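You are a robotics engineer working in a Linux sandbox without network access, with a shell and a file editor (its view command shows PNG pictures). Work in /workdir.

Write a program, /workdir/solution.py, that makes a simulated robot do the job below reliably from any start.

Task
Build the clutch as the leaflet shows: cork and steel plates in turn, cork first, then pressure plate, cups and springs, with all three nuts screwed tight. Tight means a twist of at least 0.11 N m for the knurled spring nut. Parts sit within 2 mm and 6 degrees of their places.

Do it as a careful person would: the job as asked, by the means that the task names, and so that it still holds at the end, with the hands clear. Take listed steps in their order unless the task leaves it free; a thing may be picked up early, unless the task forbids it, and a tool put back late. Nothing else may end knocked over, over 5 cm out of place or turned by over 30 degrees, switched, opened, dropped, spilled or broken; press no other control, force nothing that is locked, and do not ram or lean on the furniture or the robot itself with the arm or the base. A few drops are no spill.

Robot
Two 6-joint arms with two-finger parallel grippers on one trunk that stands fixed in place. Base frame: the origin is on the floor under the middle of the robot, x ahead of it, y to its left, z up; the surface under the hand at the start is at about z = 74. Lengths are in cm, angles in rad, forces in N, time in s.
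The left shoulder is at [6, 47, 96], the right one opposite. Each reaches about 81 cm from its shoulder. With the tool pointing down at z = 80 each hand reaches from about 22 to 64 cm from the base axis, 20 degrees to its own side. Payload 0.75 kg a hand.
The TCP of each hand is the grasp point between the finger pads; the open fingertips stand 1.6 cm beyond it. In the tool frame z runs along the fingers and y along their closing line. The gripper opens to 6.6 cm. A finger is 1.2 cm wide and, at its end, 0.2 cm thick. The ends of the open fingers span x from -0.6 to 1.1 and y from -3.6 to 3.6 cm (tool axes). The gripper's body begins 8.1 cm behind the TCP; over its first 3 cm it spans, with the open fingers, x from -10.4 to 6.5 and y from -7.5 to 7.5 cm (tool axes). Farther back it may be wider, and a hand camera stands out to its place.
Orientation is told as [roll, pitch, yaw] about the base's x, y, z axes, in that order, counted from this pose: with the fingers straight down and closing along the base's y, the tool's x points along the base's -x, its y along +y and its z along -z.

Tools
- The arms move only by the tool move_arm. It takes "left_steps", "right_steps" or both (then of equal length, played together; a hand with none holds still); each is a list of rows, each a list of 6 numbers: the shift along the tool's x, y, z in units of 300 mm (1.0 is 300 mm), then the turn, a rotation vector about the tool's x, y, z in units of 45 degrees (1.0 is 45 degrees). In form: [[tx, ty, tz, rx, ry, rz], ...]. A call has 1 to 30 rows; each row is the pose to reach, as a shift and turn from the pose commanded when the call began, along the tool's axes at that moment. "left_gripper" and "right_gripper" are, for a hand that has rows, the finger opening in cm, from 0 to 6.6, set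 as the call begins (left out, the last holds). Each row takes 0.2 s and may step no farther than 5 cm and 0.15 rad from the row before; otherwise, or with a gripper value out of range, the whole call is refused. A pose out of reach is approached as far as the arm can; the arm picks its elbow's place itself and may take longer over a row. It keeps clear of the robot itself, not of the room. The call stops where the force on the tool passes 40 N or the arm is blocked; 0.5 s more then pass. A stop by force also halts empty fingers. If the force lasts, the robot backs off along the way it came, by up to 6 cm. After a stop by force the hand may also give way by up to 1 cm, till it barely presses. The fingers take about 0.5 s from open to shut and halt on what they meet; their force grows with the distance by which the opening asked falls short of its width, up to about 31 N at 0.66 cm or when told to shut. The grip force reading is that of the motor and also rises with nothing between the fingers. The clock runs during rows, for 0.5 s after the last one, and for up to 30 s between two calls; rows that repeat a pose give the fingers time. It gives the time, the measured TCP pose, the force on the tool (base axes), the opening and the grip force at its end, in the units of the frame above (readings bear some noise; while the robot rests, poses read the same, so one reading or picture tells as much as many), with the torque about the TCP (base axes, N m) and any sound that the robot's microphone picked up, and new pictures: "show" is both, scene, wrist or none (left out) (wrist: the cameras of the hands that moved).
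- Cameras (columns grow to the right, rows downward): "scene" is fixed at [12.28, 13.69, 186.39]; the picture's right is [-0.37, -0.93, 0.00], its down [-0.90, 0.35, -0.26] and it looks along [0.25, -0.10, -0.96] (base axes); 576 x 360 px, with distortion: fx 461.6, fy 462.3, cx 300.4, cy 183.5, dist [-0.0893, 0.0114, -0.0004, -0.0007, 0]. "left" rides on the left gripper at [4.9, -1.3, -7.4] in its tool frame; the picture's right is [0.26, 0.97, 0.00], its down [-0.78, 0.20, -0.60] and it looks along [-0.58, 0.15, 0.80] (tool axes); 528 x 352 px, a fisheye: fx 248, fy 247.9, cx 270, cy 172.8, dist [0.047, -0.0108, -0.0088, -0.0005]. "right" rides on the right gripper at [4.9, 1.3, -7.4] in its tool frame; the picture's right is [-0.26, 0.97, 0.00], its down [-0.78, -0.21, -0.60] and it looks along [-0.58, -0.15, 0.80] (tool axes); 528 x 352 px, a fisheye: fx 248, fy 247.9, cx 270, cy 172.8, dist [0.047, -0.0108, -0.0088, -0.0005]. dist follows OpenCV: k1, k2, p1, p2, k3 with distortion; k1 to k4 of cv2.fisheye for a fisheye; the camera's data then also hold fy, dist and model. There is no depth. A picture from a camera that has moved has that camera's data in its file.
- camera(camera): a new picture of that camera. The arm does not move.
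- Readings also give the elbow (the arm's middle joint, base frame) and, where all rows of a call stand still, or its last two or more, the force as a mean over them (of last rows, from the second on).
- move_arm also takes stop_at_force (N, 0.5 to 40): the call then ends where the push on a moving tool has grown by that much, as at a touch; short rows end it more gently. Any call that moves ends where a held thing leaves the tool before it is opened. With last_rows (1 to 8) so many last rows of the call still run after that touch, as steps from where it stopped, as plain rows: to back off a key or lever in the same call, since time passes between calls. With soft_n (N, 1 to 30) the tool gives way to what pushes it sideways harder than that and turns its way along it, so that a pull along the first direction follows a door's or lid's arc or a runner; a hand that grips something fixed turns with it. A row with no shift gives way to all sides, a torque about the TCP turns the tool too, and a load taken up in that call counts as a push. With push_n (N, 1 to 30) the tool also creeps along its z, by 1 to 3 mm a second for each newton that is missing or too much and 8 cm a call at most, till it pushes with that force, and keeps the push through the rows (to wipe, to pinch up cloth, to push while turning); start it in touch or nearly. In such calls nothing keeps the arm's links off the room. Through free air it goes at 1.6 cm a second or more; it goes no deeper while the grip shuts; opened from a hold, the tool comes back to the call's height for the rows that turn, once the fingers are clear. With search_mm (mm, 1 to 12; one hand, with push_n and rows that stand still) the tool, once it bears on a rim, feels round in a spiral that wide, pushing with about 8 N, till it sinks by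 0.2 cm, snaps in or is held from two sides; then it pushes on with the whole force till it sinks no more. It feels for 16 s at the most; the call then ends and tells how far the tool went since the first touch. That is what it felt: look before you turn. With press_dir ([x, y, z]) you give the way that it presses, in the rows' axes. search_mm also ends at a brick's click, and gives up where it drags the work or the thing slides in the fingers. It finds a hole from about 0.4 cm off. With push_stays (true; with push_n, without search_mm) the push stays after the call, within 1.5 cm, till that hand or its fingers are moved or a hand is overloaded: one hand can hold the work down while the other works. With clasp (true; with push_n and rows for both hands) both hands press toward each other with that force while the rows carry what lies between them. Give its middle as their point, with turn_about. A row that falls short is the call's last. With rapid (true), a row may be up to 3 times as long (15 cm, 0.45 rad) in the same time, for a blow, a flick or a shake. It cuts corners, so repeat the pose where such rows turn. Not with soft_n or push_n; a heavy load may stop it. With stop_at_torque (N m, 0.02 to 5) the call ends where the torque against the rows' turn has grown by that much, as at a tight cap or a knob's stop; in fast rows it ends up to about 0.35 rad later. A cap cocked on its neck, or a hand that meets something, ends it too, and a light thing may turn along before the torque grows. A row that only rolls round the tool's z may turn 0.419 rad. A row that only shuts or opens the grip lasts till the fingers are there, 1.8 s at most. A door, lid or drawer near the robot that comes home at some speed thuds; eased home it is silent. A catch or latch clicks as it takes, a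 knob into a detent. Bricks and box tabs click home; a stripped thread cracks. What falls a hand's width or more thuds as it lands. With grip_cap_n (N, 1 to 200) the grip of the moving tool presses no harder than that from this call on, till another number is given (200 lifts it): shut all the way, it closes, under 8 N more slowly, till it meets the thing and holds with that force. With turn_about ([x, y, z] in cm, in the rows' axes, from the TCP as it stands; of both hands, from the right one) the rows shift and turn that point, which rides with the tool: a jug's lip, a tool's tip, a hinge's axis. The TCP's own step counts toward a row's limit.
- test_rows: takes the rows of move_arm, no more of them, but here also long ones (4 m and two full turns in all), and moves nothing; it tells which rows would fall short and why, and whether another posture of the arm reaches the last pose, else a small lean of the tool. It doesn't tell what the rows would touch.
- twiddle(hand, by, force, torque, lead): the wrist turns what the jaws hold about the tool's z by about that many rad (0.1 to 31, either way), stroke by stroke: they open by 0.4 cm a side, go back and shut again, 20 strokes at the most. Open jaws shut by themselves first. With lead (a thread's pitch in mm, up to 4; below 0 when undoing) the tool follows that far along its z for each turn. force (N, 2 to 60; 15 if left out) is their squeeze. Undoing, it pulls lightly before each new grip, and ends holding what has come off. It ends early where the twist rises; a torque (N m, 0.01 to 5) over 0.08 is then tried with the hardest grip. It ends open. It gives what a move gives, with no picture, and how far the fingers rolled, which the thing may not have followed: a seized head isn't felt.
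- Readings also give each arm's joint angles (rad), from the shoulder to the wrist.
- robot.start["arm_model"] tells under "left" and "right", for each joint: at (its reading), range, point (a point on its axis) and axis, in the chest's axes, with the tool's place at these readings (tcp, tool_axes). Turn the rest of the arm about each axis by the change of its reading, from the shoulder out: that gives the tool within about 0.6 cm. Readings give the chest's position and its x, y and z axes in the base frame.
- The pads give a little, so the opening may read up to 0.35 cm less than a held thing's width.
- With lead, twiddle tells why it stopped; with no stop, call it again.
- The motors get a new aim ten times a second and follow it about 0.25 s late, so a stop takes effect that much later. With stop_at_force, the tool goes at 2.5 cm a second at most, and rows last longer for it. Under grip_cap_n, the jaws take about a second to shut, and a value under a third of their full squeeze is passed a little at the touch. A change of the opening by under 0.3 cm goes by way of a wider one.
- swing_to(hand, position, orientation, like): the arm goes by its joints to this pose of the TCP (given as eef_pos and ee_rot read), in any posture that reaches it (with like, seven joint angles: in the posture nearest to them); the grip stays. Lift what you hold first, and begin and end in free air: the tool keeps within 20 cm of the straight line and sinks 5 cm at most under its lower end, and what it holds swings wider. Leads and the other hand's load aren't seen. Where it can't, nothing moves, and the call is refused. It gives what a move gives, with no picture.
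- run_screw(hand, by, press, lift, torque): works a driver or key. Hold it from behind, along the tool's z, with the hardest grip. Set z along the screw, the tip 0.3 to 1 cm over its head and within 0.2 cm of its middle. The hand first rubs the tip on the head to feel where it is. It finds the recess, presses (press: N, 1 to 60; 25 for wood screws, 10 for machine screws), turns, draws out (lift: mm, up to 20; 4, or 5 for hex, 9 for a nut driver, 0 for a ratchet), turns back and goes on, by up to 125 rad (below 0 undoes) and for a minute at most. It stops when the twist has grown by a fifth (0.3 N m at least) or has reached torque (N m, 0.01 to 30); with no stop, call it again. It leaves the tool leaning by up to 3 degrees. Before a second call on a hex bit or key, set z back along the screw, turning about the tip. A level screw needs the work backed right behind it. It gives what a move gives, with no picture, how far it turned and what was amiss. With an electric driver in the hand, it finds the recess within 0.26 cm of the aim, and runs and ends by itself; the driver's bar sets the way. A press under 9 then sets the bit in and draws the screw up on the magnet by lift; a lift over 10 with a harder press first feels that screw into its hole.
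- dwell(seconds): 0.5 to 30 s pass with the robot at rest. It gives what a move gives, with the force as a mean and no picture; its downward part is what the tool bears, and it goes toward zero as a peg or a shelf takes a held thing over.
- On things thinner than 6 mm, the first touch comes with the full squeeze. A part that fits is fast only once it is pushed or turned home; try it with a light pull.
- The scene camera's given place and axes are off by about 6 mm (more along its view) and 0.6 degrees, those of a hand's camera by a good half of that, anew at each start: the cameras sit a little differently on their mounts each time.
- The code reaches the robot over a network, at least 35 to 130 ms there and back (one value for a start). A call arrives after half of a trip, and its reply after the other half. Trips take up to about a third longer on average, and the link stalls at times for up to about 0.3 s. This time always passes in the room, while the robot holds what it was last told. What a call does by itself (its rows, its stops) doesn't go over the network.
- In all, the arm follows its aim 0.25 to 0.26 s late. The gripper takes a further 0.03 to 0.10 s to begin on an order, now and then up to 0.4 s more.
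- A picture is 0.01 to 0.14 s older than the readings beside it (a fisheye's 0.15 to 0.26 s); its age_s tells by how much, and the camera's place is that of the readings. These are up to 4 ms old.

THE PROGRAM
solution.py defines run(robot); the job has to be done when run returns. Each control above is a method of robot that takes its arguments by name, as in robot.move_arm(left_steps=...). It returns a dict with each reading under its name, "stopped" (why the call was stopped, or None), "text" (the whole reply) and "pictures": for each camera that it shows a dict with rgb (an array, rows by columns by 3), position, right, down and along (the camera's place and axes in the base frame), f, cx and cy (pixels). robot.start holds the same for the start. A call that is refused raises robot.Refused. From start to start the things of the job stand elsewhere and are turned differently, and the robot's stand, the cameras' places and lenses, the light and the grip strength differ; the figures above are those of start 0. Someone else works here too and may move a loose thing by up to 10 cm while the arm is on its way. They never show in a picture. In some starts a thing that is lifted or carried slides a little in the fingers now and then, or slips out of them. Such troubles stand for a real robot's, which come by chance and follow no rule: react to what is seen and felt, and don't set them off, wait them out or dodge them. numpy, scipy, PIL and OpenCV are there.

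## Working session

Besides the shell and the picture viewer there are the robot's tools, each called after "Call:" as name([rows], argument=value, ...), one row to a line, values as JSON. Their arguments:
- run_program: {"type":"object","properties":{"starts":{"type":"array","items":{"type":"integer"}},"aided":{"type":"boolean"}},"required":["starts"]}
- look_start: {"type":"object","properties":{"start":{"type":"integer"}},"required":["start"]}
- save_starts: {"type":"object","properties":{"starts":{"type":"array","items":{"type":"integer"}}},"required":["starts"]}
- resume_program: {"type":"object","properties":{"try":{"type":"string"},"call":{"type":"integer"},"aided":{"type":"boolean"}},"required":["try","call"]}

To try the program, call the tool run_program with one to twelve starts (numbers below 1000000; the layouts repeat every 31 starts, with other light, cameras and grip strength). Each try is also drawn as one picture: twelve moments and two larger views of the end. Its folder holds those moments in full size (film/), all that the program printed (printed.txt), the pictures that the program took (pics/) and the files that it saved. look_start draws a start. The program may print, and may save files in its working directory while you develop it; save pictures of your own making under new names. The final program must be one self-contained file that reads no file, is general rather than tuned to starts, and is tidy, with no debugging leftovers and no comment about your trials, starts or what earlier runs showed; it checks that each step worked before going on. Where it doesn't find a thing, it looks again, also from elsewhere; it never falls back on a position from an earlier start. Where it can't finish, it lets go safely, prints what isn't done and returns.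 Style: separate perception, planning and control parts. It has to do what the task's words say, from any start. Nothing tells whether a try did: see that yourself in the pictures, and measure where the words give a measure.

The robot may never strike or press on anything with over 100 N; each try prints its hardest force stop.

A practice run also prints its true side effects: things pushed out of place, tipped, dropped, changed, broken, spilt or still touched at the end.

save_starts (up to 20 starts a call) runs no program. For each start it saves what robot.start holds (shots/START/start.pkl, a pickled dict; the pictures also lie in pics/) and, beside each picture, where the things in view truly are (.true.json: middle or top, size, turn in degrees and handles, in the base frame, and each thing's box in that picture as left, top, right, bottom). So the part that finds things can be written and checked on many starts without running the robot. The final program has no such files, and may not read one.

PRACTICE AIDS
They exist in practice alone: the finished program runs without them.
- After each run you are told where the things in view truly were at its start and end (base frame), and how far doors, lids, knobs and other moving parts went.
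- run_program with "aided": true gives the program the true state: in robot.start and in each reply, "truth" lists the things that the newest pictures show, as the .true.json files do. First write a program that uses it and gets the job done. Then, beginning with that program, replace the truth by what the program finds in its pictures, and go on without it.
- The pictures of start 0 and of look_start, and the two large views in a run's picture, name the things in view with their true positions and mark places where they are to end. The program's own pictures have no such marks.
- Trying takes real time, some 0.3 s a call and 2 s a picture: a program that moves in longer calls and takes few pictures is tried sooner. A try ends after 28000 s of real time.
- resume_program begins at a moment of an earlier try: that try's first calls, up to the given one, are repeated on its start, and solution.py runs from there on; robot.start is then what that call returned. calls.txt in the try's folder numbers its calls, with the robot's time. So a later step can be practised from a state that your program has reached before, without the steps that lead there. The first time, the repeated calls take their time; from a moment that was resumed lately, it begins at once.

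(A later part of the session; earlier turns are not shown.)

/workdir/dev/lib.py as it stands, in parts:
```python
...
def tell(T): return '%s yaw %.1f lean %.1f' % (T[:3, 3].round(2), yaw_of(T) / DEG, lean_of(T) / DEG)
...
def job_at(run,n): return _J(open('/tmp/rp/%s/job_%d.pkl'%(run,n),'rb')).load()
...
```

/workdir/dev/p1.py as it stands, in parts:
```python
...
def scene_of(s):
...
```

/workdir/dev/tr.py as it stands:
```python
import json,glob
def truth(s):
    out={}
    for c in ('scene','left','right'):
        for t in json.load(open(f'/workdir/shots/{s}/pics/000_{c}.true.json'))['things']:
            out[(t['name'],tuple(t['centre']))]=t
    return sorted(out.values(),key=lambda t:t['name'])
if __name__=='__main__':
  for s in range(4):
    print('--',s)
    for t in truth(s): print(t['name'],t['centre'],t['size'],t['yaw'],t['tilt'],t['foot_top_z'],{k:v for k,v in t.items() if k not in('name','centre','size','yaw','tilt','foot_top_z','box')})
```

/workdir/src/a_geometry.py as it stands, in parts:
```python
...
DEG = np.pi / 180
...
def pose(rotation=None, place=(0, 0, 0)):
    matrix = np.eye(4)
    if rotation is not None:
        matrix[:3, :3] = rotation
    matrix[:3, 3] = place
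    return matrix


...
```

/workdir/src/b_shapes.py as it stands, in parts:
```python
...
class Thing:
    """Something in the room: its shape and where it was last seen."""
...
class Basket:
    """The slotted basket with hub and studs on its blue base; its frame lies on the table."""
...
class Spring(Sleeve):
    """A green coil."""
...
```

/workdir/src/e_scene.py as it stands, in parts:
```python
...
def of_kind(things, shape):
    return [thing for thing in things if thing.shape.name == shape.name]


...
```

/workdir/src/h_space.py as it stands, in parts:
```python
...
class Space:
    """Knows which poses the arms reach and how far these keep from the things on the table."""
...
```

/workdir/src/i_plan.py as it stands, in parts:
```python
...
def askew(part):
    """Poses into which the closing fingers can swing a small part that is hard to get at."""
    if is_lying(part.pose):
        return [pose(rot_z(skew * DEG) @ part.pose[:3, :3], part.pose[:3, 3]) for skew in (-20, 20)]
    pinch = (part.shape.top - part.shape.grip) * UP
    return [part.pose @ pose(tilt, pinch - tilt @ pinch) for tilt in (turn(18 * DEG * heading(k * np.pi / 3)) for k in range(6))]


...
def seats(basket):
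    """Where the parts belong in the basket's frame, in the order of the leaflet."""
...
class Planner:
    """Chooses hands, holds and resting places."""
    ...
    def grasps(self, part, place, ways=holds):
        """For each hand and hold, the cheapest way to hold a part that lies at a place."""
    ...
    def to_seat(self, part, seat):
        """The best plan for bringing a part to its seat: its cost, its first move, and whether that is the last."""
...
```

```bash
cd /workdir; cat src/m_survey.py src/n_fit.py
```

```text
# --------------------------------------------------------------------------
# Control: looking the table over
# --------------------------------------------------------------------------

class Surveyor:
    """Finds the things on the table."""

    # Targets ahead of the table's middle and toward the hand's own side, distances, and turns of the wrist.
    TRAY_VIEWS = [(0, 29, 36, 0.0), (-12, 38, 30, -0.7), (0, 29, 28, -1.6), (0, 29, 28, 1.6)]
    TABLE_VIEWS = [(12, 42, 28, 0.7), (15, 22, 28, 0.0), (14, 4, 28, -0.5), (0, 10, 28, 0.0),
                   (-13, 2, 28, 0.5), (-15, 20, 28, 0.0)]
    EDGE_VIEWS = [(x, y, 22, spin) for x, spin in ((-17, 0.9), (17, -0.9)) for y in (42, 28, 14, 2)[::-x // 17]]

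    def __init__(self, worker):
        self.worker, self.scene, self.refuted = worker, worker.scene, []

    def views(self, hand, views, offset=(0, 0)):
        """Looks at places on the table one after the other, and yields the shots."""
        side = SIDES[hand]
        for x, y, distance, spin in views:
            target = apply(self.scene.middle(), (x + offset[0], side * (y + offset[1]), 1))
            if self.worker.look(target, distance, side * spin, hands=[hand]):
                yield self.worker.arm.shot()

    def find_tray(self, hand):
        if self.scene.spot_tray(self.worker.arms[hand].shot()):
            return
        for x, y in itertools.product((42, 52), (0, -14, 14)):
            if self.worker.look((x, 10 + 32 * SIDES[hand] + y, TABLE), 38, hands=[hand]):
                if self.scene.spot_tray(self.worker.arm.shot()):
                    return
        raise Setback("the %s tray was not found" % hand)

    def find_basket(self):
        for offset, hand in itertools.product(((0, 0), (-8, 0), (4, 8)), SIDES):
            for _ in self.views(hand, [(0, 0, 34, 0.0)], offset):
                if self.scene.spot_basket(self.worker.picture(), self.scene.middle()[:3, 3], 18):
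                    return
        raise Setback("the basket was not found")

    def find_leaflet(self):
        for x, hand in itertools.product((-12, -18), SIDES):
            tool = self.scene.middle() @ pose(pointing(0, 15 * DEG), (x, 10 * SIDES[hand], 28))
            if np.isfinite(self.worker.space.strain(hand, tool)):
                self.worker.use(hand)
                self.worker.go(tool, **SEE)
                if self.scene.spot_leaflet(self.worker.picture()):
                    return

    def survey(self):
        """Calibrates both arms while they look the table over, and gives their shots."""
        scene, shots = self.scene, []
        for hand in SIDES:
            self.find_tray(hand)
        scene.leaflet = Thing(Leaflet(), scene.middle() @ flat_pose(15, 0, 0))
        for hand in SIDES:
            for views in (self.TRAY_VIEWS, self.TABLE_VIEWS):
                for shot in self.views(hand, views):
                    scene.calibrate(shot)
                    shots.append(shot)
                if not scene.basket:
                    self.find_basket()
                    self.find_leaflet()
        scene.calibration.solve(3)
        return shots

    def take_stock(self):
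        """Finds the furniture of the job, and as many of the parts as lie in plain view."""
        scene, shots = self.scene, self.survey()
        for shape in (PressurePlate(), SteelPlate(), CorkPlate()):
            own = [shot for shot in shots if shot.hand == shape.side][:len(self.TRAY_VIEWS)]
            self.check(shape, scene.suspect_plates(own, shape, scene.trays[shape.side].pose[:3, 3], 14), 5)
            self.check_slots(shape)
        shapes = [Cup(), Nut(), Spring()]
        for shape, suspects in zip(shapes, scene.suspect_sleeves(shots, shapes, scene.middle()[:3, 3], 54)):
            self.check(shape, suspects)

    def check(self, shape, suspects, most=8, thorough=False):
        """Takes a close look at places that seem to show a part, as long as one of its kind is missing."""
        scene, is_plate = self.scene, isinstance(shape, Plate)
        ranked = [(score * 0.5 ** self.letdowns(shape, place), place) for score, place in suspects]
        for score, place in sorted(ranked, key=first, reverse=True)[:most]:
            if scene.missing(shape) <= 0 or not scene.is_new(shape, place) or score < 0.025:
                continue
            note('suspect', shape.name, '%.2f' % score, tell(place))
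            found = place
            if not (is_plate and score > 0.55):
                picture = self.look_closely(shape, place)
                found = scene.identify(picture, shape, place) if picture else None
            if found is not None and not is_plate and (thorough or lean_of(found) > 0.5):
                found = self.review(shape, found, picture)
            if found is not None and scene.is_new(shape, found):
                scene.parts.append(Thing(shape, found))
            else:
                self.refuted.append(Thing(shape, place))

    def look_closely(self, shape, place):
        """A picture of a place, from another side after each letdown; a plate is first seen face on, then aslant."""
        count = self.letdowns(shape, place)
        slant, facing = (0.65 * (count % 3 > 0), place[:3, 2]) if isinstance(shape, Plate) else (0.45, UP)
        return self.worker.look(place[:3, 3], shape.close_look, (0, 1.4, -1.4)[count % 3], slant, facing)

    def check_slots(self, shape):
        """Takes a close look at the bare rails for a ring that did not show from afar."""
        if not isinstance(shape, PressurePlate):
            self.check(shape, [(0.2, place) for place in self.scene.bare_slots(shape)])

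    def review(self, shape, place, picture):
        """The pose of a small part after two more looks at it from other sides, or None if these do not show it."""
        others = [self.worker.look(place[:3, 3], shape.close_look, spin, slant) for spin, slant in ((1.6, 0.45), (-1.6, 0.1))]
        others = [other for other in others if other]
        places = [place] + [self.scene.identify(other, shape, place) for other in others]
        return self.scene.agreed_pose([picture] + others, shape, [place for place in places if place is not None])

    def distrust(self, part):
        """Forgets a part that may have been seen wrongly, so that its kind is searched for anew."""
        self.scene.parts.remove(part)
        self.refuted.append(part)

    def letdowns(self, shape, place):
        """How often a close look at a place did not show a kind of part."""
        return sum(apart(place, other.pose) < 1.2 for other in of_kind(self.refuted, shape))

    def check_shots(self, shots, shape, centre, reach, most):
        """Follows up what some shots seem to show of a kind of part; tells whether one more was found."""
        scene, before = self.scene, self.scene.missing(shape)
        if shots:
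            self.check(shape, scene.suspect_plates(shots, shape, centre, reach) if isinstance(shape, Plate)
                       else scene.suspect_sleeves(shots, [shape], centre, reach)[0], most, thorough=True)
        return scene.missing(shape) < before

    def check_leaning(self, shot, shape, centre):
        """Follows up what a shot seems to show of a plate that leans on something; tells whether one was found."""
        before = self.scene.missing(shape)
        self.check(shape, self.scene.suspect_plates([shot], shape, centre, 11, leaning=True), 2)
        return self.scene.missing(shape) < before

    def follow_lead(self, lead):
        """Looks for a part round the place where it was last seen."""
        shots, shape, centre = [], lead.shape, np.array([*lead.pose[:2, 3], TABLE + Tray.top])
        for spin, distance, slant in ((0, 26, 0.1), (1.4, 26, 0.3), (-1.4, 32, 0.3)):
            if self.scene.missing(shape) > 0 and self.worker.look(centre, distance, spin, slant):
                shots.append(self.worker.arm.shot())
                if (self.check_shots(shots, shape, centre, distance - 11, 1 + len(shots))
                        or isinstance(shape, Plate) and self.check_leaning(shots[-1], shape, centre)):
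                    return True
        return False

    def follow_leads(self):
        while self.scene.leads:
            self.follow_lead(self.scene.leads.pop())

    def search(self, shape):
        """Looks the whole table over for a kind of part, from new places each time."""
        scene, before = self.scene, self.scene.missing(shape)
        for offset, views in (((0, 0), self.EDGE_VIEWS), ((2, -3), self.TRAY_VIEWS + self.TABLE_VIEWS),
                              ((-3, 5), self.EDGE_VIEWS + self.TRAY_VIEWS)):
            if isinstance(shape, Plate):
                self.check_slots(shape)
            for hand in sorted(SIDES, key=lambda hand: hand != getattr(shape, "side", hand)):
                centre = apply(scene.middle(), (0, 24 * SIDES[hand], 0))
                if scene.missing(shape) < before or self.check_shots(list(self.views(hand, views, offset)), shape, centre, 32, 5):
                    return True
        return False


# --------------------------------------------------------------------------
# Control: putting a part into the basket
# --------------------------------------------------------------------------

class Fitter:
    """Brings the held part to its seat, by what the hand's camera sees of the part and the basket."""

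    SPIRAL = np.r_[0, np.linspace(0.2, 0.55, 20), 0.4, 0.3, 0.15, 0, 0]
    OVER_STUDS, OVER_WALL = Basket.stud_top + 0.7, Basket.wall_top + 0.55

    def __init__(self, worker):
        self.worker, self.scene, self.planner = worker, worker.scene, worker.planner

    def over_seat(self, seat, height=None):
        """The tool's pose for letting the held part go, or with the part's lowest point at another height over that."""
        load = self.worker.load
        place = self.planner.release(seat, load.true_hold())
        if height is not None:
            place = raised(place, height - apply(place, load.shape.extent())[:, 2].min())
        return self.scene.basket.pose @ place @ inverse(load.held)

    def check_aim(self, settled):
        load = self.worker.load
        seen = self.scene.refit_basket(self.worker.check_load(), [load.part], settled)
        note('  in basket', tell(inverse(self.scene.basket.pose) @ load.part.pose))
        return seen

    def line_up(self, seat, height, settled, known=True):
        """Takes the held part to a height, and centres it there; unless the basket's place is `known`, it must be seen."""
        arm, load = self.worker.arm, self.worker.load
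        arm.edge(self.over_seat(seat, height), load.foot(), rest=1, show="wrist")
        if not self.check_aim(settled) and not known:
            self.scene.basket_lost = True
            raise Setback("the basket is not where it was")
        arm.settle(self.over_seat(seat, height), load.foot(), 0.1, 3)
        note('lined', arm.miss(self.over_seat(seat, height), load.foot()))

    def bring(self, seat):
        """Brings the held part to just over the studs, and gives its seat in the turn in which it is to go down."""
        worker = self.worker
        turned = self.planner.in_basket(worker.arm.hand, worker.load.true_hold(), seat)[1]
        if turned is None:
            raise Setback("the %s does not fit in as it is held" % seat.shape.name)
        self.planner.attempt = self.over_seat(turned, 12.0)
        worker.go(self.over_seat(turned, 12.0), **SEE)
        seen = self.check_aim(False)
        worker.arm.glide(self.over_seat(turned, 10.2), 1.0)
        self.line_up(turned, self.OVER_STUDS, False, seen)
        return turned

    def back_off(self, seat, above):
        """Lifts a held part that did not go in, and aims it anew."""
        self.worker.arm.glide(self.over_seat(seat, above + 1.0), 0.7, **SEE)
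        self.worker.check_load(firm=False)
        inside = above < self.OVER_STUDS
        self.line_up(seat, above, inside, inside)

    def feel_in(self, tool):
        """Presses the held part lightly on what it has met, and moves it in a spiral about its place."""
        arm, foot = self.worker.arm, self.worker.load.foot()
        arm.stir(tool, foot, [(-arm.miss(tool, foot)[2] - 0.6) * UP] * len(self.SPIRAL), self.SPIRAL)
        note('felt in', arm.miss(tool, foot))

    def work_down(self, seat, above, height=None):
        """Lowers the held part past an edge, on which it may catch."""
        arm, load = self.worker.arm, self.worker.load
        for count in range(4):
            if count:
                self.back_off(seat, above)
            tool = self.over_seat(seat, height)
            if not arm.descend(tool, load.foot()):
                self.feel_in(tool)
                if not arm.descend(tool, load.foot()):
                    continue
            note('lowered', arm.miss(tool, load.foot()))
            return
        raise Setback("the %s does not go down" % load.shape.name)

    def insert(self, seat):
        seat = self.bring(seat)
        if isinstance(seat.shape, Sleeve):
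            self.work_down(seat, self.OVER_STUDS, self.OVER_WALL + 0.1)
        self.line_up(seat, self.OVER_WALL, True)
        self.work_down(seat, self.OVER_WALL)
        if isinstance(seat.shape, SteelPlate):
            self.hook(self.over_seat(seat))
        self.leave(Planner.HOVER)

    def hook(self, tool):
        """Draws the dipped side of a held steel plate against the hub, which gives the other side room to fall."""
        arm, load = self.worker.arm, self.worker.load
        outward = unit((apply(tool, load.hold.pinch) - apply(tool, load.foot())) * (1, 1, 0))
        arm.edge(shifted(tool, 0.38 * outward - arm.miss(tool, load.hold.pinch)[2] * UP), load.hold.pinch, rest=1)
        note('hooked', arm.miss(tool, load.hold.pinch), outward)

    def leave(self, height):
        """Lets the held part go in the basket."""
        self.scene.seat_unchecked = True
        self.worker.let_go()
        self.worker.rise(height)

    def find_in_seat(self, seat, picture):
        """The pose in the basket of the part at a seat, or None if it is not seen; and whether it sits right."""
        scene = self.scene
        if not picture:
            return None, False
        scene.refit_basket(picture, [Thing(seat.shape, scene.basket.pose @ seat.pose)])
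        place = scene.seat_fit(picture, seat)
        if place is None:
            note('LAID', seat.shape.name, 'not seen')
            return None, False
        hang = place[2, 3] - seat.pose[2, 3] + 0.75 * seat.shape.size * np.sin(lean_of(place))
        note('LAID', seat.shape.name, 'hang %.2f' % hang, tell(place), 'want', tell(seat.pose), true_near(seat.shape, scene.basket.pose @ place), true_near(Basket, scene.basket.pose))
        return place, hang < seat.shape.most_hang

    def ease_in(self, seat, place, depth):
        """Sets the shut fingers on the highest side of a part that hangs; they sink to a depth, stir it and turn it.

        On a steel plate they also draw outward, since its inner edge is what hangs on the hub.
        """
        worker, frame, shape = self.worker, self.scene.basket.pose, seat.shape
        radius, drift, circle = (4.1, 0.5, 0.3) if isinstance(shape, SteelPlate) else (shape.touch_radius, 0.0, 0.45)
        bearing = np.arctan2(-place[1, 2], -place[0, 2])
        twist = wrap(yaw_of(seat.pose) - yaw_of(place), 2 * np.pi / shape.symmetry) if shape.symmetry else 0.0
        point = place[:3, 3] + radius * (heading(bearing) + np.tan(lean_of(place)) * UP) + shape.top * isinstance(shape, Sleeve) * UP
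        hand, tool = self.planner.touch(point)
        worker.use(hand)
        worker.go(raised(tool, Planner.HOVER), gap=0, **SEE)
        self.scene.refit_basket(worker.picture(), [Thing(shape, frame @ place)])
        arm, tool = worker.arm, self.scene.basket.pose @ inverse(frame) @ tool
        arm.glide(raised(tool, 1.6), 1.0)
        arm.descend(raised(tool, 0.4), TIP)
        rows, bearing = np.arange(52), bearing + yaw_of(frame)
        shifts = [(radius + outward) * heading(bearing + angle) - radius * heading(bearing) + height * UP
                  for angle, outward, height in zip(np.interp(rows, (20, 48), (0, 1.2 * twist)),
                                                    np.interp(rows, (14, 48), (0, drift)),
                                                    np.interp(rows, (0, 24, 51), (0.3, 0.1 - depth, -depth)))]
        arm.stir(tool, TIP, shifts, np.full(len(rows), circle))
        note('eased twist %.0f' % (twist / DEG), arm.miss(tool, TIP))
        worker.rise()

    def check_seat(self, seat, picture):
        """Makes sure that a seat is filled; a part that hangs over it is eased in, or left to be taken again."""
        scene, shape, eased, unseen = self.scene, seat.shape, 0, 0
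        if self.find_in_seat(seat, picture)[1]:
            return
        for spin in (0, 1.3, -1.3) * 3:
            place, sits = self.find_in_seat(
                seat, self.worker.look(apply(scene.basket.pose, seat.pose[:3, 3]), shape.close_look, spin, 0.35))
            if sits:
                return
            unseen = unseen + 1 if place is None else 0
            if unseen == 3:
                scene.leads.append(Thing(shape, scene.basket.pose))
                scene.seat_unchecked = False
                raise Setback("no %s is in its place" % shape.name)
            if place is not None:
                part = Thing(shape, scene.basket.pose @ place)
                if (eased >= 2 or apart(place, seat.pose) > 0.6) and self.planner.grasps(part, part.pose):
                    scene.parts.append(part)
                    scene.seat_unchecked = False
                    raise Setback("the %s hangs over its place" % shape.name)
                self.ease_in(seat, place, min(0.45 + 0.15 * eased, 0.8))
                eased += 1
        raise Impasse("the %s does not sit in its place" % shape.name)
```

```bash
cd /workdir; cat src/l_work.py src/p_job.py
```

```text
# --------------------------------------------------------------------------
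# Control: looking, picking up and putting down
# --------------------------------------------------------------------------

SEE = {"rest": 2, "show": "wrist"}


class Load:
    """A part in a hand, its pose in the tool's frame, and the pose from which it was taken."""

    def __init__(self, part, hold, held, origin):
        self.part, self.hold, self.held, self.origin = part, hold, held, origin
        self.shape = part.shape

    def points(self):
        return apply(self.held, self.shape.extent())

    def foot(self):
        """The middle of the part's underside, in the tool's frame."""
        return apply(self.held, self.shape.bottom * UP)

    def true_hold(self):
        return self.hold._replace(tool=inverse(self.held))


class Worker:
    """Handles the loose parts, with one arm at a time."""

    def __init__(self, robot):
        self.scene = Scene(robot.start)
        self.space = Space(self.scene)
        self.planner = Planner(self.scene, self.space)
        self.arms = {hand: Arm(robot, hand, self.scene.calibration) for hand in SIDES}
        self.arm, self.load = self.arms["left"], None
        self.parked = set()

    def park(self, hand):
        if hand not in self.parked:
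            self.arm = self.arms[hand]
            self.go(pose(DOWNWARD, (32, 50 * SIDES[hand], 100)))
            self.parked.add(hand)

    def use(self, hand):
        """Makes a hand the working one, with the other out of its way."""
        for other in set(SIDES) - {hand}:
            self.park(other)
        self.arm = self.arms[hand]
        self.parked.discard(hand)

    def go(self, tool, **options):
        arm = self.arm
        points = [HAND_BODY, finger_points(max(arm.gap, options.get("gap") or 0))[::3]]
        points += [self.load.points()] if self.load else []
        arm.travel(self.space.route(arm.hand, arm.joints, arm.joints_for(tool), np.concatenate(points)), **options)

    def rise(self, height=Planner.HOVER):
        self.arm.glide(raised(self.arm.tool(), height), 1.5, **SEE)

    def picture(self):
        return self.scene.calibration.picture(self.arm.shot())

    def look(self, target, distance, spin=0.0, slant=0.0, facing=UP, hands=SIDES):
        """Takes a picture of a point with the hand that sees it best; gives None if none does."""
        views = []
        for hand in hands:
            cost, tool = self.space.view(hand, np.asarray(target, float), distance, spin, slant, facing)
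            views.append((cost + 0.25 * (hand != self.arm.hand), hand, tool))
        _, hand, tool = min(views, key=first)
        if tool is None:
            return None
        self.use(hand)
        self.go(tool, gap=6.6, **SEE)
        return self.picture()

    def sight(self, part, reach):
        """Finds a loose part anew in the newest picture, and gives the change of its pose."""
        place = self.scene.refit(self.picture(), part, reach)
        if place is None:
            self.scene.lose(part)
            raise Setback("the %s is not where it was" % part.shape.name)
        change, part.pose = place @ inverse(part.pose), place
        return change

    def pick(self, part, move):
        self.use(move.hand)
        arm, hold = self.arm, move.hold
        tool = self.planner.attempt = move.grasp @ hold.tool
        self.go(raised(tool, Planner.HOVER), gap=max(hold.width + ROOM, 4.0), **SEE)
        tool = self.sight(part, 1.2) @ tool
        arm.glide(raised(tool, 2.0), 1.0, **SEE)
        tool = self.sight(part, 0.4) @ tool
        arm.edge(raised(tool, 1.1), hold.pinch, gap=hold.width + ROOM + 0.3)
        arm.settle(tool, hold.pinch, 0.2)
        if self.space.finger_gaps(apply(tool, Fingertips(hold.width + ROOM).ends()), part).min() > 0.1:
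            arm.alight(tool, hold.pinch, 0.17 if isinstance(part.shape, Plate) else 0.3)
        else:
            arm.alight(raised(tool, 0.6), hold.pinch, 0.2)
            arm.descend(tool, hold.pinch)
        arm.grip(0)
        note('gap', arm.gap, 'of', hold.width, arm.miss(tool, hold.pinch))
        if abs(arm.gap - hold.width + 0.12) > 0.35:
            arm.grip(max(arm.gap, hold.width) + ROOM)
            self.scene.lose(part)
            raise Setback("the fingers missed the %s" % part.shape.name)
        held = inverse(arm.tool()) @ tool @ inverse(hold.tool)
        held[1, 3] -= apply(held, apply(hold.tool, hold.pinch))[1]
        self.load = Load(part, hold, held, tool @ inverse(hold.tool))
        self.scene.parts.remove(part)
        self.lift(part)
        self.check_load(firm=False)

    def lift(self, part):
        """Raises a part that was just gripped: out from under the basket's gear first, and over the studs if need be."""
        scene, foot = self.scene, apply(part.pose, part.shape.extent())[:, 2].min()
        overlap = scene.under_gear(part.shape, part.pose) + 0.6
        if overlap > 0:
            outward = unit((part.pose - scene.basket.pose)[:3, 3] * (1, 1, 0))
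            self.arm.glide(shifted(self.arm.tool(), overlap * outward + 0.5 * UP), 0.5)
        self.rise(max(Planner.HOVER, (TABLE + Basket.stud_top + 1 - foot) * scene.is_on_basket(part)))

    def check_load(self, firm=True):
        """Finds how the part lies in the fingers now, and gives the picture."""
        load, tool, picture = self.load, self.arm.tool(), self.picture()
        if not self.arm.holds(load.hold.width):
            raise Setback("the %s slipped out" % load.shape.name)
        fit = self.scene.refit_held(picture, tool, load.shape, load.held, firm)
        note('held', in_tool(load.held, inverse(tool) @ fit.pose), '%.2f %d gap %.2f' % (fit.support, fit.count, self.arm.gap), tell(fit.pose), true_near(load.shape, fit.pose))
        load.held, load.part.pose = inverse(tool) @ fit.pose, fit.pose
        return picture

    def let_go(self):
        """Opens the fingers a little; where they halt on something, the hand rises a little and opens them wider."""
        arm, load, self.load = self.arm, self.load, None
        shut = arm.gap
        for count in range(3):
            with suppress(Setback):
                if count:
                    arm.glide(raised(arm.tool(), 0.25))
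                arm.grip(max(shut, load.hold.width) + load.shape.let_go + 0.35 * count)
            note('opened %.2f from %.2f' % (arm.gap, shut))
            if arm.gap > shut + 0.25:
                return

    def put_down(self, place):
        """Sets the held part down; `place` is its pose there."""
        arm, load = self.arm, self.load
        self.go(raised(place, Planner.HOVER) @ inverse(load.held), **SEE)
        self.check_load()
        arm.glide(raised(place, 1.2) @ inverse(load.held), 1.2)
        tool = raised(place, 0.05) @ inverse(load.held)
        arm.descend(tool, load.foot())
        note('put miss', arm.miss(tool, load.foot()))
        load.part.pose = shifted(place, -arm.miss(tool, load.foot())[:3] * (1, 1, 0))
        self.scene.parts.append(load.part)
        self.let_go()
        self.rise()
        self.sight(load.part, 0.8)

    def drag_basket(self, drag):
        """Draws the basket a little way over the table, by one of its studs."""
        self.use(drag.hand)
        arm, basket = self.arm, self.scene.basket
        held = inverse(drag.tool) @ basket.pose
        self.go(raised(drag.tool, Planner.HOVER), gap=1.6, **SEE)
        self.sight_basket()
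        tool = basket.pose @ inverse(held)
        arm.glide(raised(tool, 2.8), 1.0)
        arm.settle(tool, TIP, 0.15)
        arm.descend(tool, TIP)
        self.scene.basket_lost = True
        try:
            arm.grip(0)
            arm.haul(drag.shift)
        finally:
            shift = -arm.miss(tool, TIP)[:3] * (1, 1, 0)
            basket.pose, self.scene.basket_dragged = shifted(basket.pose, shift), self.scene.basket_dragged + shift
            arm.grip(1.6)
        self.rise()

    def sight_basket(self):
        """Finds the basket anew in the newest picture."""
        if not self.scene.refit_basket(self.picture()):
            self.scene.basket_lost = True
            raise Setback("the basket is not where it was")

    def withdraw(self):
        """Takes the hand up and away from a step that failed; what it still holds is set down."""
        arm, load = self.arm, self.load
        clear = min(arm.tool()[2, 3] + Planner.HOVER, TABLE + 18)
        for _ in range(2):
            if arm.tool()[2, 3] < clear - 1.5:
                with suppress(Slip):
                    self.rise(clear - arm.tool()[2, 3])
        if load and not arm.holds(load.hold.width):
            self.scene.lose(Thing(load.shape, arm.tool() @ load.held))
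            self.load = None
        if self.load:
            place = self.planner.resting_place(arm.hand, load.true_hold(), load.part)
            self.put_down(load.origin if place is None else place)


# --------------------------------------------------------------------------
# The job
# --------------------------------------------------------------------------

class Job:
    """Fills the seats of the basket one after the other, trying again after a setback."""

    MOST_TRIES, MOST_MOVES = 11, 7

    def __init__(self, robot):
        self.worker = Worker(robot)
        self.scene, self.planner = self.worker.scene, self.worker.planner
        self.surveyor, self.fitter = Surveyor(self.worker), Fitter(self.worker)
        self.runner = NutRunner(self.fitter)
        self.open_seats = seats(Basket())
        self.loose_nuts, self.shifted = 0, []

    def persist(self, step, *arguments):
        """Does a step; after a setback the hand is cleared and what has moved is found again."""
        reason = None
        for _ in range(self.MOST_TRIES):
            try:
                if reason:
                    self.recover()
                return step(*arguments)
            except Setback as setback:
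                note('SETBACK', setback)
                print("Setback:", setback)
                reason = str(setback)
        raise Impasse(reason)

    def recover(self):
        self.planner.shun_attempt()
        self.worker.withdraw()
        if self.scene.basket_lost:
            self.surveyor.find_basket()
        self.surveyor.follow_leads()

    def clear_away(self, part):
        """Moves a part out of the way, and looks for what it may have hidden."""
        move, place = self.planner.aside(part), part.pose
        note('ASIDE', part.shape.name, '%.2f' % move.cost, move.hand)
        if not np.isfinite(move.cost):
            raise Impasse("there is no room for the %s" % part.shape.name)
        self.worker.pick(part, move)
        self.shifted.append(part)
        if isinstance(part.shape, Plate) and self.scene.missing(SteelPlate) > 0:
            self.scene.leads.append(Thing(SteelPlate(), place))
        self.worker.put_down(move.place)
        self.surveyor.follow_leads()

    def make_room(self, part):
        """Shifts what keeps a part from its seat: another part, or else the basket."""
        blocker = self.planner.in_the_way(part, self.open_seats[0])
        if blocker:
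            return self.clear_away(blocker)
        drag = self.planner.making_room(part)
        note('MAKE ROOM', drag and (drag.hand, drag.shift))
        if drag is None:
            self.surveyor.distrust(part)
            raise Setback("the %s cannot be taken from where it seems to lie" % part.shape.name)
        self.worker.drag_basket(drag)
        self.surveyor.find_basket()

    def uncover_steel(self):
        """Takes the pressure plate off the steel plates, which it may hide."""
        scene = self.scene
        if scene.missing(PressurePlate) > 0:
            self.surveyor.search(PressurePlate())
        for lid in of_kind(scene.parts, PressurePlate):
            if lid not in self.shifted and (scene.missing(SteelPlate) > 0 or any(
                    lid in scene.lying_on(plate) for plate in of_kind(scene.parts, SteelPlate))):
                self.clear_away(lid)

    def free_parts(self, shape):
        """Parts of a kind that can be taken; if there are none, one is uncovered or searched for."""
        scene = self.scene
        if isinstance(shape, SteelPlate):
            self.uncover_steel()
        for part in list(filter(scene.is_on_basket, scene.parts)):
            if part.shape.name != shape.name:
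                self.clear_away(part)
        for _ in range(4):
            known = of_kind(scene.parts, shape)
            free = list(filter(scene.is_on_basket, known)) or [part for part in known if not scene.lying_on(part)]
            if free:
                return free
            if known:
                self.clear_away(scene.lying_on(known[0])[0])
            elif not self.surveyor.search(shape):
                break
        raise Impasse("no %s was found" % shape.name)

    def fetch(self, seat):
        """Gets a part into a hand that can bring it to the seat, setting it down on the way if need be."""
        for _ in range(self.MOST_MOVES):
            plans = [(self.planner.to_seat(part, seat), part) for part in self.free_parts(seat.shape)]
            plan, part = min(plans, key=lambda option: option[0].cost)
            note('MOVE', part.shape.name, '%.2f' % plan.cost, plan.move.hand, plan.move.hold and round(plan.move.hold.lean / DEG), plan.last, tell(part.pose))
            if not np.isfinite(plan.cost):
                self.make_room(part)
                continue
            self.worker.pick(part, plan.move)
            if plan.last:
                return
            self.worker.put_down(plan.move.place)
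        raise Setback("the %s did not get to its seat" % seat.shape.name)

    def mount(self, seat):
        """Brings a part to its seat, unless a try that failed may have left one there, and makes sure of it."""
        is_nut, picture = isinstance(seat.shape, Nut), None
        if not (self.scene.seat_unchecked and self.scene.missing(seat.shape) > 0):
            self.fetch(seat)
            (self.runner.start if is_nut else self.fitter.insert)(seat)
            picture = self.worker.picture()
        self.fitter.check_seat(seat, picture)
        if is_nut and not self.runner.tighten(seat):
            self.loose_nuts += 1

    def fill(self, seat):
        self.persist(self.mount, seat)
        self.scene.basket.shape.mounted.append(Thing(seat.shape, seat.pose))
        self.scene.seat_unchecked = False
        self.open_seats.pop(0)

    def build(self):
        self.persist(self.surveyor.take_stock)
        while self.open_seats:
            self.fill(self.open_seats[0])

    def finish(self):
        """Leaves both hands empty and clear, and tells what is not done."""
        worker = self.worker
        for _ in range(3):
            try:
                if worker.load:
                    worker.withdraw()
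                for hand in sorted(SIDES, key=lambda hand: hand != worker.arm.hand):
                    worker.park(hand)
                break
            except (Setback, Impasse) as trouble:
                print("Setback:", trouble)
        if self.open_seats:
            print("Not put in:", ", ".join(seat.shape.name for seat in self.open_seats))
        if self.loose_nuts:
            print("Not felt to be tight: %d of the nuts" % self.loose_nuts)
        if not self.open_seats and not self.loose_nuts:
            print("The clutch is built, and all three nuts are tight.")


def run(robot):
    job = Job(robot)
    try:
        job.build()
    except Exception as trouble:  # Whatever ends the work, the hands still have to let go and get clear.
        print("Cannot go on:", trouble)
    job.finish()
```

```bash
cd /workdir; cat dev/p3.py; cat src/h_space.py; grep -n "spring\|SETBACK\|MAKE" runs/031_start326/notes.txt | tail -40 | cut -c1-200
```

```text
from p1 import *
def why(s,x,y):
    sc=scene_of(s);sp=Space(sc);pl=Planner(sc,sp);part=min(sc.parts,key=lambda p:np.hypot(p.pose[0,3]-x,p.pose[1,3]-y))
    print(s,part.shape.name,tell(part.pose),'basket',tell(sc.basket.pose),'in basket',apply(inverse(sc.basket.pose),part.pose[:3,3]),'leaf',apply(inverse(sc.leaflet.pose),part.pose[:3,3]))
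    for h in SIDES:
        for hold in (end_holds if os.environ.get("END") else holds)(part.shape):
            R=[]
            for t in turns(part.shape):
                tool=part.pose@t@hold.tool
                if np.isfinite(pl.reach_cost(h,tool)):
                    P=apply(tool,HAND_BODY);g=sp.gaps(P,[part]);R.append((g.min(),sp.gaps(apply(tool,finger_points(hold.width+ROOM)),[part]).min(),*HAND_BODY[g.argmin()],*P[g.argmin()]))
            if R: print('  ',h,'%.0f'%(hold.lean/DEG),len(R),np.array(max(R,key=lambda r:min(r[0]-.7,r[1]+.35))))
for a in sys.argv[1:]: why(*map(int,a.split(',')))
# --------------------------------------------------------------------------
# Planning: where a hand can be, and how it gets there
# --------------------------------------------------------------------------

def lattice(low, high, spacing):
    """Points on the faces of a box."""
    axes = [np.linspace(a, b, 2 + int((b - a) / spacing)) for a, b in zip(low, high)]
    points = np.array(list(itertools.product(*axes)))
    return points[box_distance(points, low, high) > -1e-6]


HAND_BODY = np.concatenate([
    lattice((-2.9, -7.5, -11), (2.9, 7.5, -8), 3), lattice((-2.9, -3.4, -7.5), (2.9, 3.4, -5.2), 3),
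    lattice((3.8, -2.9, -9), (6.6, 2.9, -6.2), 2.5),
    lattice((-10.5, -2.3, -15), (-5.5, 2.3, -10), 3), lattice((-3.5, -3.5, -23), (3.5, 3.5, -12), 5)])


def finger_points(gap):
    """Points on both fingers, in the tool's frame."""
    shape, points = Fingertips(gap), []
    for side, rise in itertools.product((-1, 1), (0, 0.3, 0.7, 1.1, 1.5, 2, 2.6, 3.3, 4, 5, 6.5)):
        corners = shape.corners(side, rise)
        points += list(np.linspace(corners[::2], corners[1::2], 5))
    return np.concatenate(points)


def pointing(yaw, lean=0.0, toward=0.0):
    """A tool's rotation: its camera looks along yaw, and its fingers lean off the vertical toward a heading."""
    return rot_z(toward) @ rot_y(-lean) @ rot_z(yaw - toward) @ DOWNWARD


class Space:
    """Knows which poses the arms reach and how far these keep from the things on the table."""

    LOW = np.array([-2.0, -1.2, 0.2, -1.9, 0.17, -2.8])
    HIGH = np.array([2.0, 1.412, 2.75, 1.9, 2.12, 2.8])
    STAND_CORNERS = np.array([(18.3, 79.5), (13.0, 84.5)])

    def __init__(self, scene):
        self.scene, self.calibration = scene, scene.calibration

    def bearing(self, hand, point):
        offset = point - self.calibration.linkage[hand].shoulder
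        return np.arctan2(offset[1], offset[0])

    def strain(self, hand, tool):
        """How awkward a pose is for an arm; infinite where it is out of reach."""
        joints = self.calibration.joints(hand, tool)
        room = np.minimum(joints - self.LOW, self.HIGH - joints)
        if room.min() < 0:
            return np.inf
        stretch = np.interp(joints[2], (0.2, 0.3, 0.45), (2.5, 0.9, 0))
        return np.sum(np.maximum(0.3 - room, 0)) + stretch + 0.08 * joints[3] ** 2 + 0.03 * joints[5] ** 2

    def gaps(self, points, ignore=(), enough=3.0):
        """The distance from each point to the robot's stand, the table and the things on it, as far as it matters."""
        stand = (points[:, None, ::2] - self.STAND_CORNERS).max(axis=2).min(axis=1)
        gaps = np.minimum(np.minimum(points[:, 2] - TABLE, stand), enough)
        for thing in self.scene.things():
            if thing not in ignore:
                near = np.linalg.norm(points - thing.pose[:3, 3], axis=1) < thing.shape.size + enough
                if near.any():
                    gaps[near] = np.minimum(gaps[near], thing.shape.distance(apply(inverse(thing.pose), points[near])))
        return gaps

    def finger_gaps(self, points, part):
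        """The room for the points of fingers that take a part, which may lie in the basket."""
        basket = self.scene.basket
        if not self.scene.is_on_basket(part):
            return self.gaps(points, [part], 1.0)
        return np.minimum(self.gaps(points, [part, basket], 1.0), basket.shape.close_distance(apply(inverse(basket.pose), points)))

    def clearance(self, points, ignore=()):
        return self.gaps(points, ignore).min()

    def view(self, hand, target, distance, spin, slant, facing):
        """The cost and the pose of a free hand that sees a target, at about this turn of the wrist and slant to its face."""
        bearing, points = self.bearing(hand, target), np.r_[HAND_BODY, finger_points(6.6)]
        eye, sight = self.calibration.lens(hand)[:3, 3], unit(np.array([-0.33, 0.09 * SIDES[hand], 1.0]))
        options = []
        for lean, twist, back in itertools.product(np.arange(-14, 56, 7) * DEG, np.arange(-4, 5) * 0.65, (0, 4, 8)):
            rotation = pointing(bearing + spin + twist, lean, bearing)
            tool = pose(rotation, target - rotation @ (eye + (distance + back) * sight))
            amiss = abs(np.arccos(np.clip(-facing @ rotation @ sight, -1, 1)) - slant) + 0.3 * min(abs(twist), 1) + 0.05 * back
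            options.append((self.strain(hand, tool) + amiss, tool))
        best = (np.inf, None)
        for cost, tool in sorted(options, key=first):
            if cost < best[0] and self.clearance(apply(tool, points)) > 2:
                line_of_sight = target + np.arange(3, 11)[:, None] * unit(apply(tool, eye) - target)
                cost += 0.4 * max(1.5 - self.clearance(line_of_sight), 0) + self.behind_tray(target, apply(tool, eye))
                best = min(best, (cost, tool), key=first)
        return best

    def behind_tray(self, target, eye):
        """The share of a small part on the table that a tray's edge would hide from an eye."""
        sight = (eye - target) / (eye[2] - TABLE)
        points = target + sight + np.array([[-0.6], [-0.2], [0.2], [0.6]]) * unit(sight * (1, 1, 0))
        return np.mean(self.scene.support(points) > self.scene.support(target))

    def route(self, hand, start, goal, points):
        """Joint readings that lead from one posture to another, high enough for points that ride with the tool."""
        ends = [self.calibration.tool(hand, joints) for joints in (start, goal)]
        needed = min([2.0] + [self.clearance(apply(tool, points)) - 0.3 for tool in ends])
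        best = (-np.inf, None)
        for level in (0, 84, 88, 92, 97, 103):
            corners = [self.calibration.joints(hand, raised(tool, level - tool[2, 3]), 0.35)
                       for tool in ends if level > tool[2, 3]]
            corners = [np.clip(joints, self.LOW, self.HIGH) for joints in corners] + [goal]
            least = min(self.clearance(apply(self.calibration.tool(hand, joints), points))
                        for a, b in zip([start] + corners, corners)
                        for joints in np.linspace(a, b, 3 + int(np.abs(b - a) @ [20, 20, 12, 8, 8, 4])))
            if least >= needed:
                return corners
            best = max(best, (least, corners), key=first)
        return best[1]


700:[463] suspect spring 0.12 [63.8   4.53 75.4 ] yaw 0.0 lean 0.0
701:[464] identify spring [63.7   5.92 75.42] yaw 0.0 lean 0.3 0.58 100 ('TRUE', [63.7, 6.5, 75.5], -176.0, 0)
702:[464]    there spring 0.58 0.50 0.78
703:[466] identify spring [63.66  6.   75.45] yaw -0.0 lean 0.2 0.60 100 ('TRUE', [63.7, 6.5, 75.5], -176.0, 0)
704:[466]    there spring 0.60 0.51 0.95
705:[466] identify spring [63.61  5.86 75.48] yaw -0.0 lean 0.1 0.46 100 ('TRUE', [63.7, 6.5, 75.5], -176.0, 0)
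706:[466]    there spring 0.46 0.38 0.80
707:[466]    there spring 0.58 0.51 0.79
708:[466]    there spring 0.60 0.51 0.95
709:[466]    there spring 0.47 0.38 0.80
710:[466] MOVE spring inf None None True [63.7   5.92 75.42] yaw 0.0 lean 0.3
711:[466] MAKE ROOM None
712:[466] SETBACK the spring cannot be taken from where it seems to lie
713:[476] suspect spring 0.14 [63.8   4.28 75.4 ] yaw 0.0 lean 0.0
714:[477] identify spring [63.72  5.89 75.42] yaw -0.0 lean 0.3 0.61 100 ('TRUE', [63.7, 6.5, 75.5], -176.0, 0)
715:[477]    there spring 0.61 0.51 0.79
716:[479] identify spring [63.68  6.   75.49] yaw -0.0 lean 0.1 0.59 100 ('TRUE', [63.7, 6.5, 75.5], -176.0, 0)
717:[479]    there spring 0.59 0.50 0.97
718:[479] identify spring [63.63  5.86 75.46] yaw -0.0 lean 0.2 0.54 100 ('TRUE', [63.7, 6.5, 75.5], -176.0, 0)
719:[479]    there spring 0.54 0.46 0.80
720:[479]    there spring 0.61 0.51 0.79
721:[479]    there spring 0.59 0.50 0.97
722:[479]    there spring 0.54 0.45 0.80
723:[479] MOVE spring inf None None True [63.68  6.   75.49] yaw -0.0 lean 0.1
724:[479] MAKE ROOM None
725:[479] SETBACK the spring cannot be taken from where it seems to lie
726:[546] suspect spring 0.14 [64.22  7.11 75.4 ] yaw 0.0 lean 0.0
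727:[548] identify spring [63.69  5.87 75.47] yaw 0.0 lean 0.1 0.57 100 ('TRUE', [63.7, 6.5, 75.5], -176.0, 0)
728:[548]    there spring 0.57 0.48 0.84
729:[550] identify spring [63.69  5.99 75.53] yaw -0.0 lean 0.1 0.60 100 ('TRUE', [63.7, 6.5, 75.5], -176.0, 0)
730:[550]    there spring 0.60 0.52 0.97
731:[550] identify spring [63.6   5.84 75.43] yaw 0.0 lean 0.2 0.56 100 ('TRUE', [63.7, 6.5, 75.5], -176.0, 0)
732:[550]    there spring 0.56 0.46 0.78
733:[550]    there spring 0.57 0.47 0.84
734:[550]    there spring 0.61 0.52 0.97
735:[550]    there spring 0.56 0.47 0.78
736:[550] MOVE spring inf None None True [63.69  5.99 75.53] yaw -0.0 lean 0.1
737:[550] MAKE ROOM None
738:[550] SETBACK the spring cannot be taken from where it seems to lie
739:[617] IMPASSE no spring was found
```

View /workdir/shots/16/pics/000_scene.png

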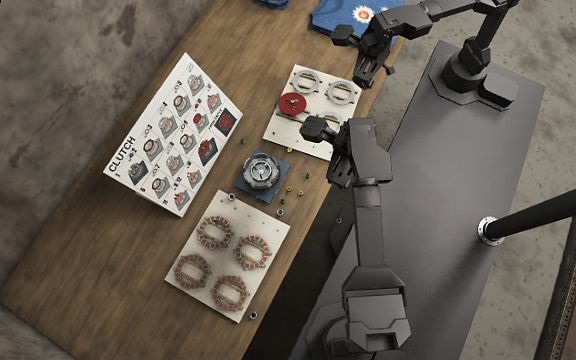

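```bash
cd /workdir/dev; cat > w3.py <<'E'
from p1 import *
sc=scene_of(16);sp=Space(sc);pl=Planner(sc,sp)
part=min(sc.parts,key=lambda p:np.hypot(p.pose[0,3]-63.7,p.pose[1,3]-6.5))
print(tell(part.pose),tell(sc.basket.pose),tell(sc.leaflet.pose))
for seat in seats(Basket())[:13]:
    sc.basket.shape.mounted.append(Thing(seat.shape,seat.pose))
for p in list(sc.parts):
    if p is not part and not isinstance(p.shape,Nut): sc.parts.remove(p)
seat=seats(Basket())[13]
for place in [part.pose]+askew(part):
    g=pl.grasps(part,place)
    print(place[:3,2].round(2),{(k[0][0],round(m.hold.lean/DEG)):round(m.cost,1) for k,m in g.items()})
t=time.time();p=pl.to_seat(part,seat);print(p.cost,p.last,time.time()-t)
for n in (381,402):
    job=job_at('031_start326',n);sc=job.scene;pl=Planner(sc,Space(sc))
    for part in of_kind(sc.parts,Spring()):
        print(n,tell(part.pose),tell(sc.basket.pose),tell(sc.leaflet.pose))
        for place in [part.pose]+askew(part):
            g=pl.grasps(part,place)
            print(place[:3,2].round(2),{(k[0][0],round(m.hold.lean/DEG)):round(m.cost,1) for k,m in g.items()})
        t=time.time();p=pl.to_seat(part,job.open_seats[0]);print(p.cost,p.last,time.time()-t)
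E
python3 w3.py; python3 p3.py 16,64,6
```

```text
[63.7  6.5 75.5] yaw 0.0 lean 0.0 [51.5 14.  74. ] yaw -90.0 lean 0.0 [66.35 14.68 74.  ] yaw 5.1 lean 0.0
[0. 0. 1.] {}
[ 0.   -0.31  0.95] {}
[ 0.27 -0.15  0.95] {}
[0.27 0.15 0.95] {}
[0.   0.31 0.95] {}
[-0.27  0.15  0.95] {}
[-0.27 -0.15  0.95] {}
inf True 5.337894916534424
381 [63.77  5.86 75.45] yaw 0.0 lean 0.2 [51.55 13.61 73.98] yaw -90.2 lean 0.3 [68.11 17.31 74.  ] yaw 2.1 lean 0.0
[0. 0. 1.] {}
[ 0.   -0.31  0.95] {}
[ 0.27 -0.15  0.95] {}
[0.27 0.16 0.95] {}
[0.   0.31 0.95] {}
[-0.27  0.16  0.95] {}
[-0.27 -0.15  0.95] {}
inf True 5.842653036117554
402 [63.77  5.86 75.45] yaw 0.0 lean 0.2 [50.   14.73 73.98] yaw -90.7 lean 0.3 [68.11 17.31 74.  ] yaw 2.1 lean 0.0
[0. 0. 1.] {('l', 36): np.float64(1.9)}
[ 0.   -0.31  0.95] {}
[ 0.27 -0.15  0.95] {('l', 54): np.float64(2.0)}
[0.27 0.16 0.95] {('l', 42): np.float64(2.0)}
[0.   0.31 0.95] {('l', 30): np.float64(3.0)}
[-0.27  0.16  0.95] {}
[-0.27 -0.15  0.95] {}
2.612257911044638 True 1.9877150058746338
16 spring [63.7  6.5 75.5] yaw 0.0 lean 0.0 basket [51.5 14.  74. ] yaw -90.0 lean 0.0 in basket [ 7.5 12.2  1.5] leaf [-3.37 -7.91  1.5 ]
   left -66 2 [ -2.72   0.09 -10.5   -2.3  -10.    58.33  20.39  71.28]
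   left -62 3 [-2.64  0.11 -2.9   7.5  -8.   52.35 11.16 78.09]
   left -58 3 [ -2.08   0.15  -2.9    7.5  -11.    51.14  13.25  80.35]
   left -54 4 [ -1.88   0.22  -2.9    7.5  -11.    51.29  13.    81.19]
   left -48 5 [-0.88  0.58 -2.9  -7.5  -9.5  53.53 14.   81.4 ]
   left -42 3 [ -0.94   1.24  -8.     2.3  -10.    54.84  17.24  79.39]
   left -36 2 [ -0.3    1.88 -10.5    2.3  -10.    54.02  18.67  79.34]
   left 36 3 [-0.76  2.01  6.6   0.97 -6.2  55.95 12.09 78.91]
   left 42 4 [-1.22  1.99  6.6  -2.9  -7.6  55.87 14.26 78.95]
   left 48 5 [-1.31  1.46  6.6   2.9  -6.2  53.91  9.4  76.89]
   left 54 4 [-1.52  0.87  6.6   2.9  -7.6  52.8   9.4  76.68]
   left 58 3 [-1.92  0.59  6.6  -2.9  -7.6  55.75 14.48 75.92]
   left 62 3 [-2.11  0.49  2.9  -7.5  -8.   52.49 10.92 78.62]
   left 66 2 [-2.48  0.43  2.9  -7.5  -8.   52.43 11.02 77.96]
```

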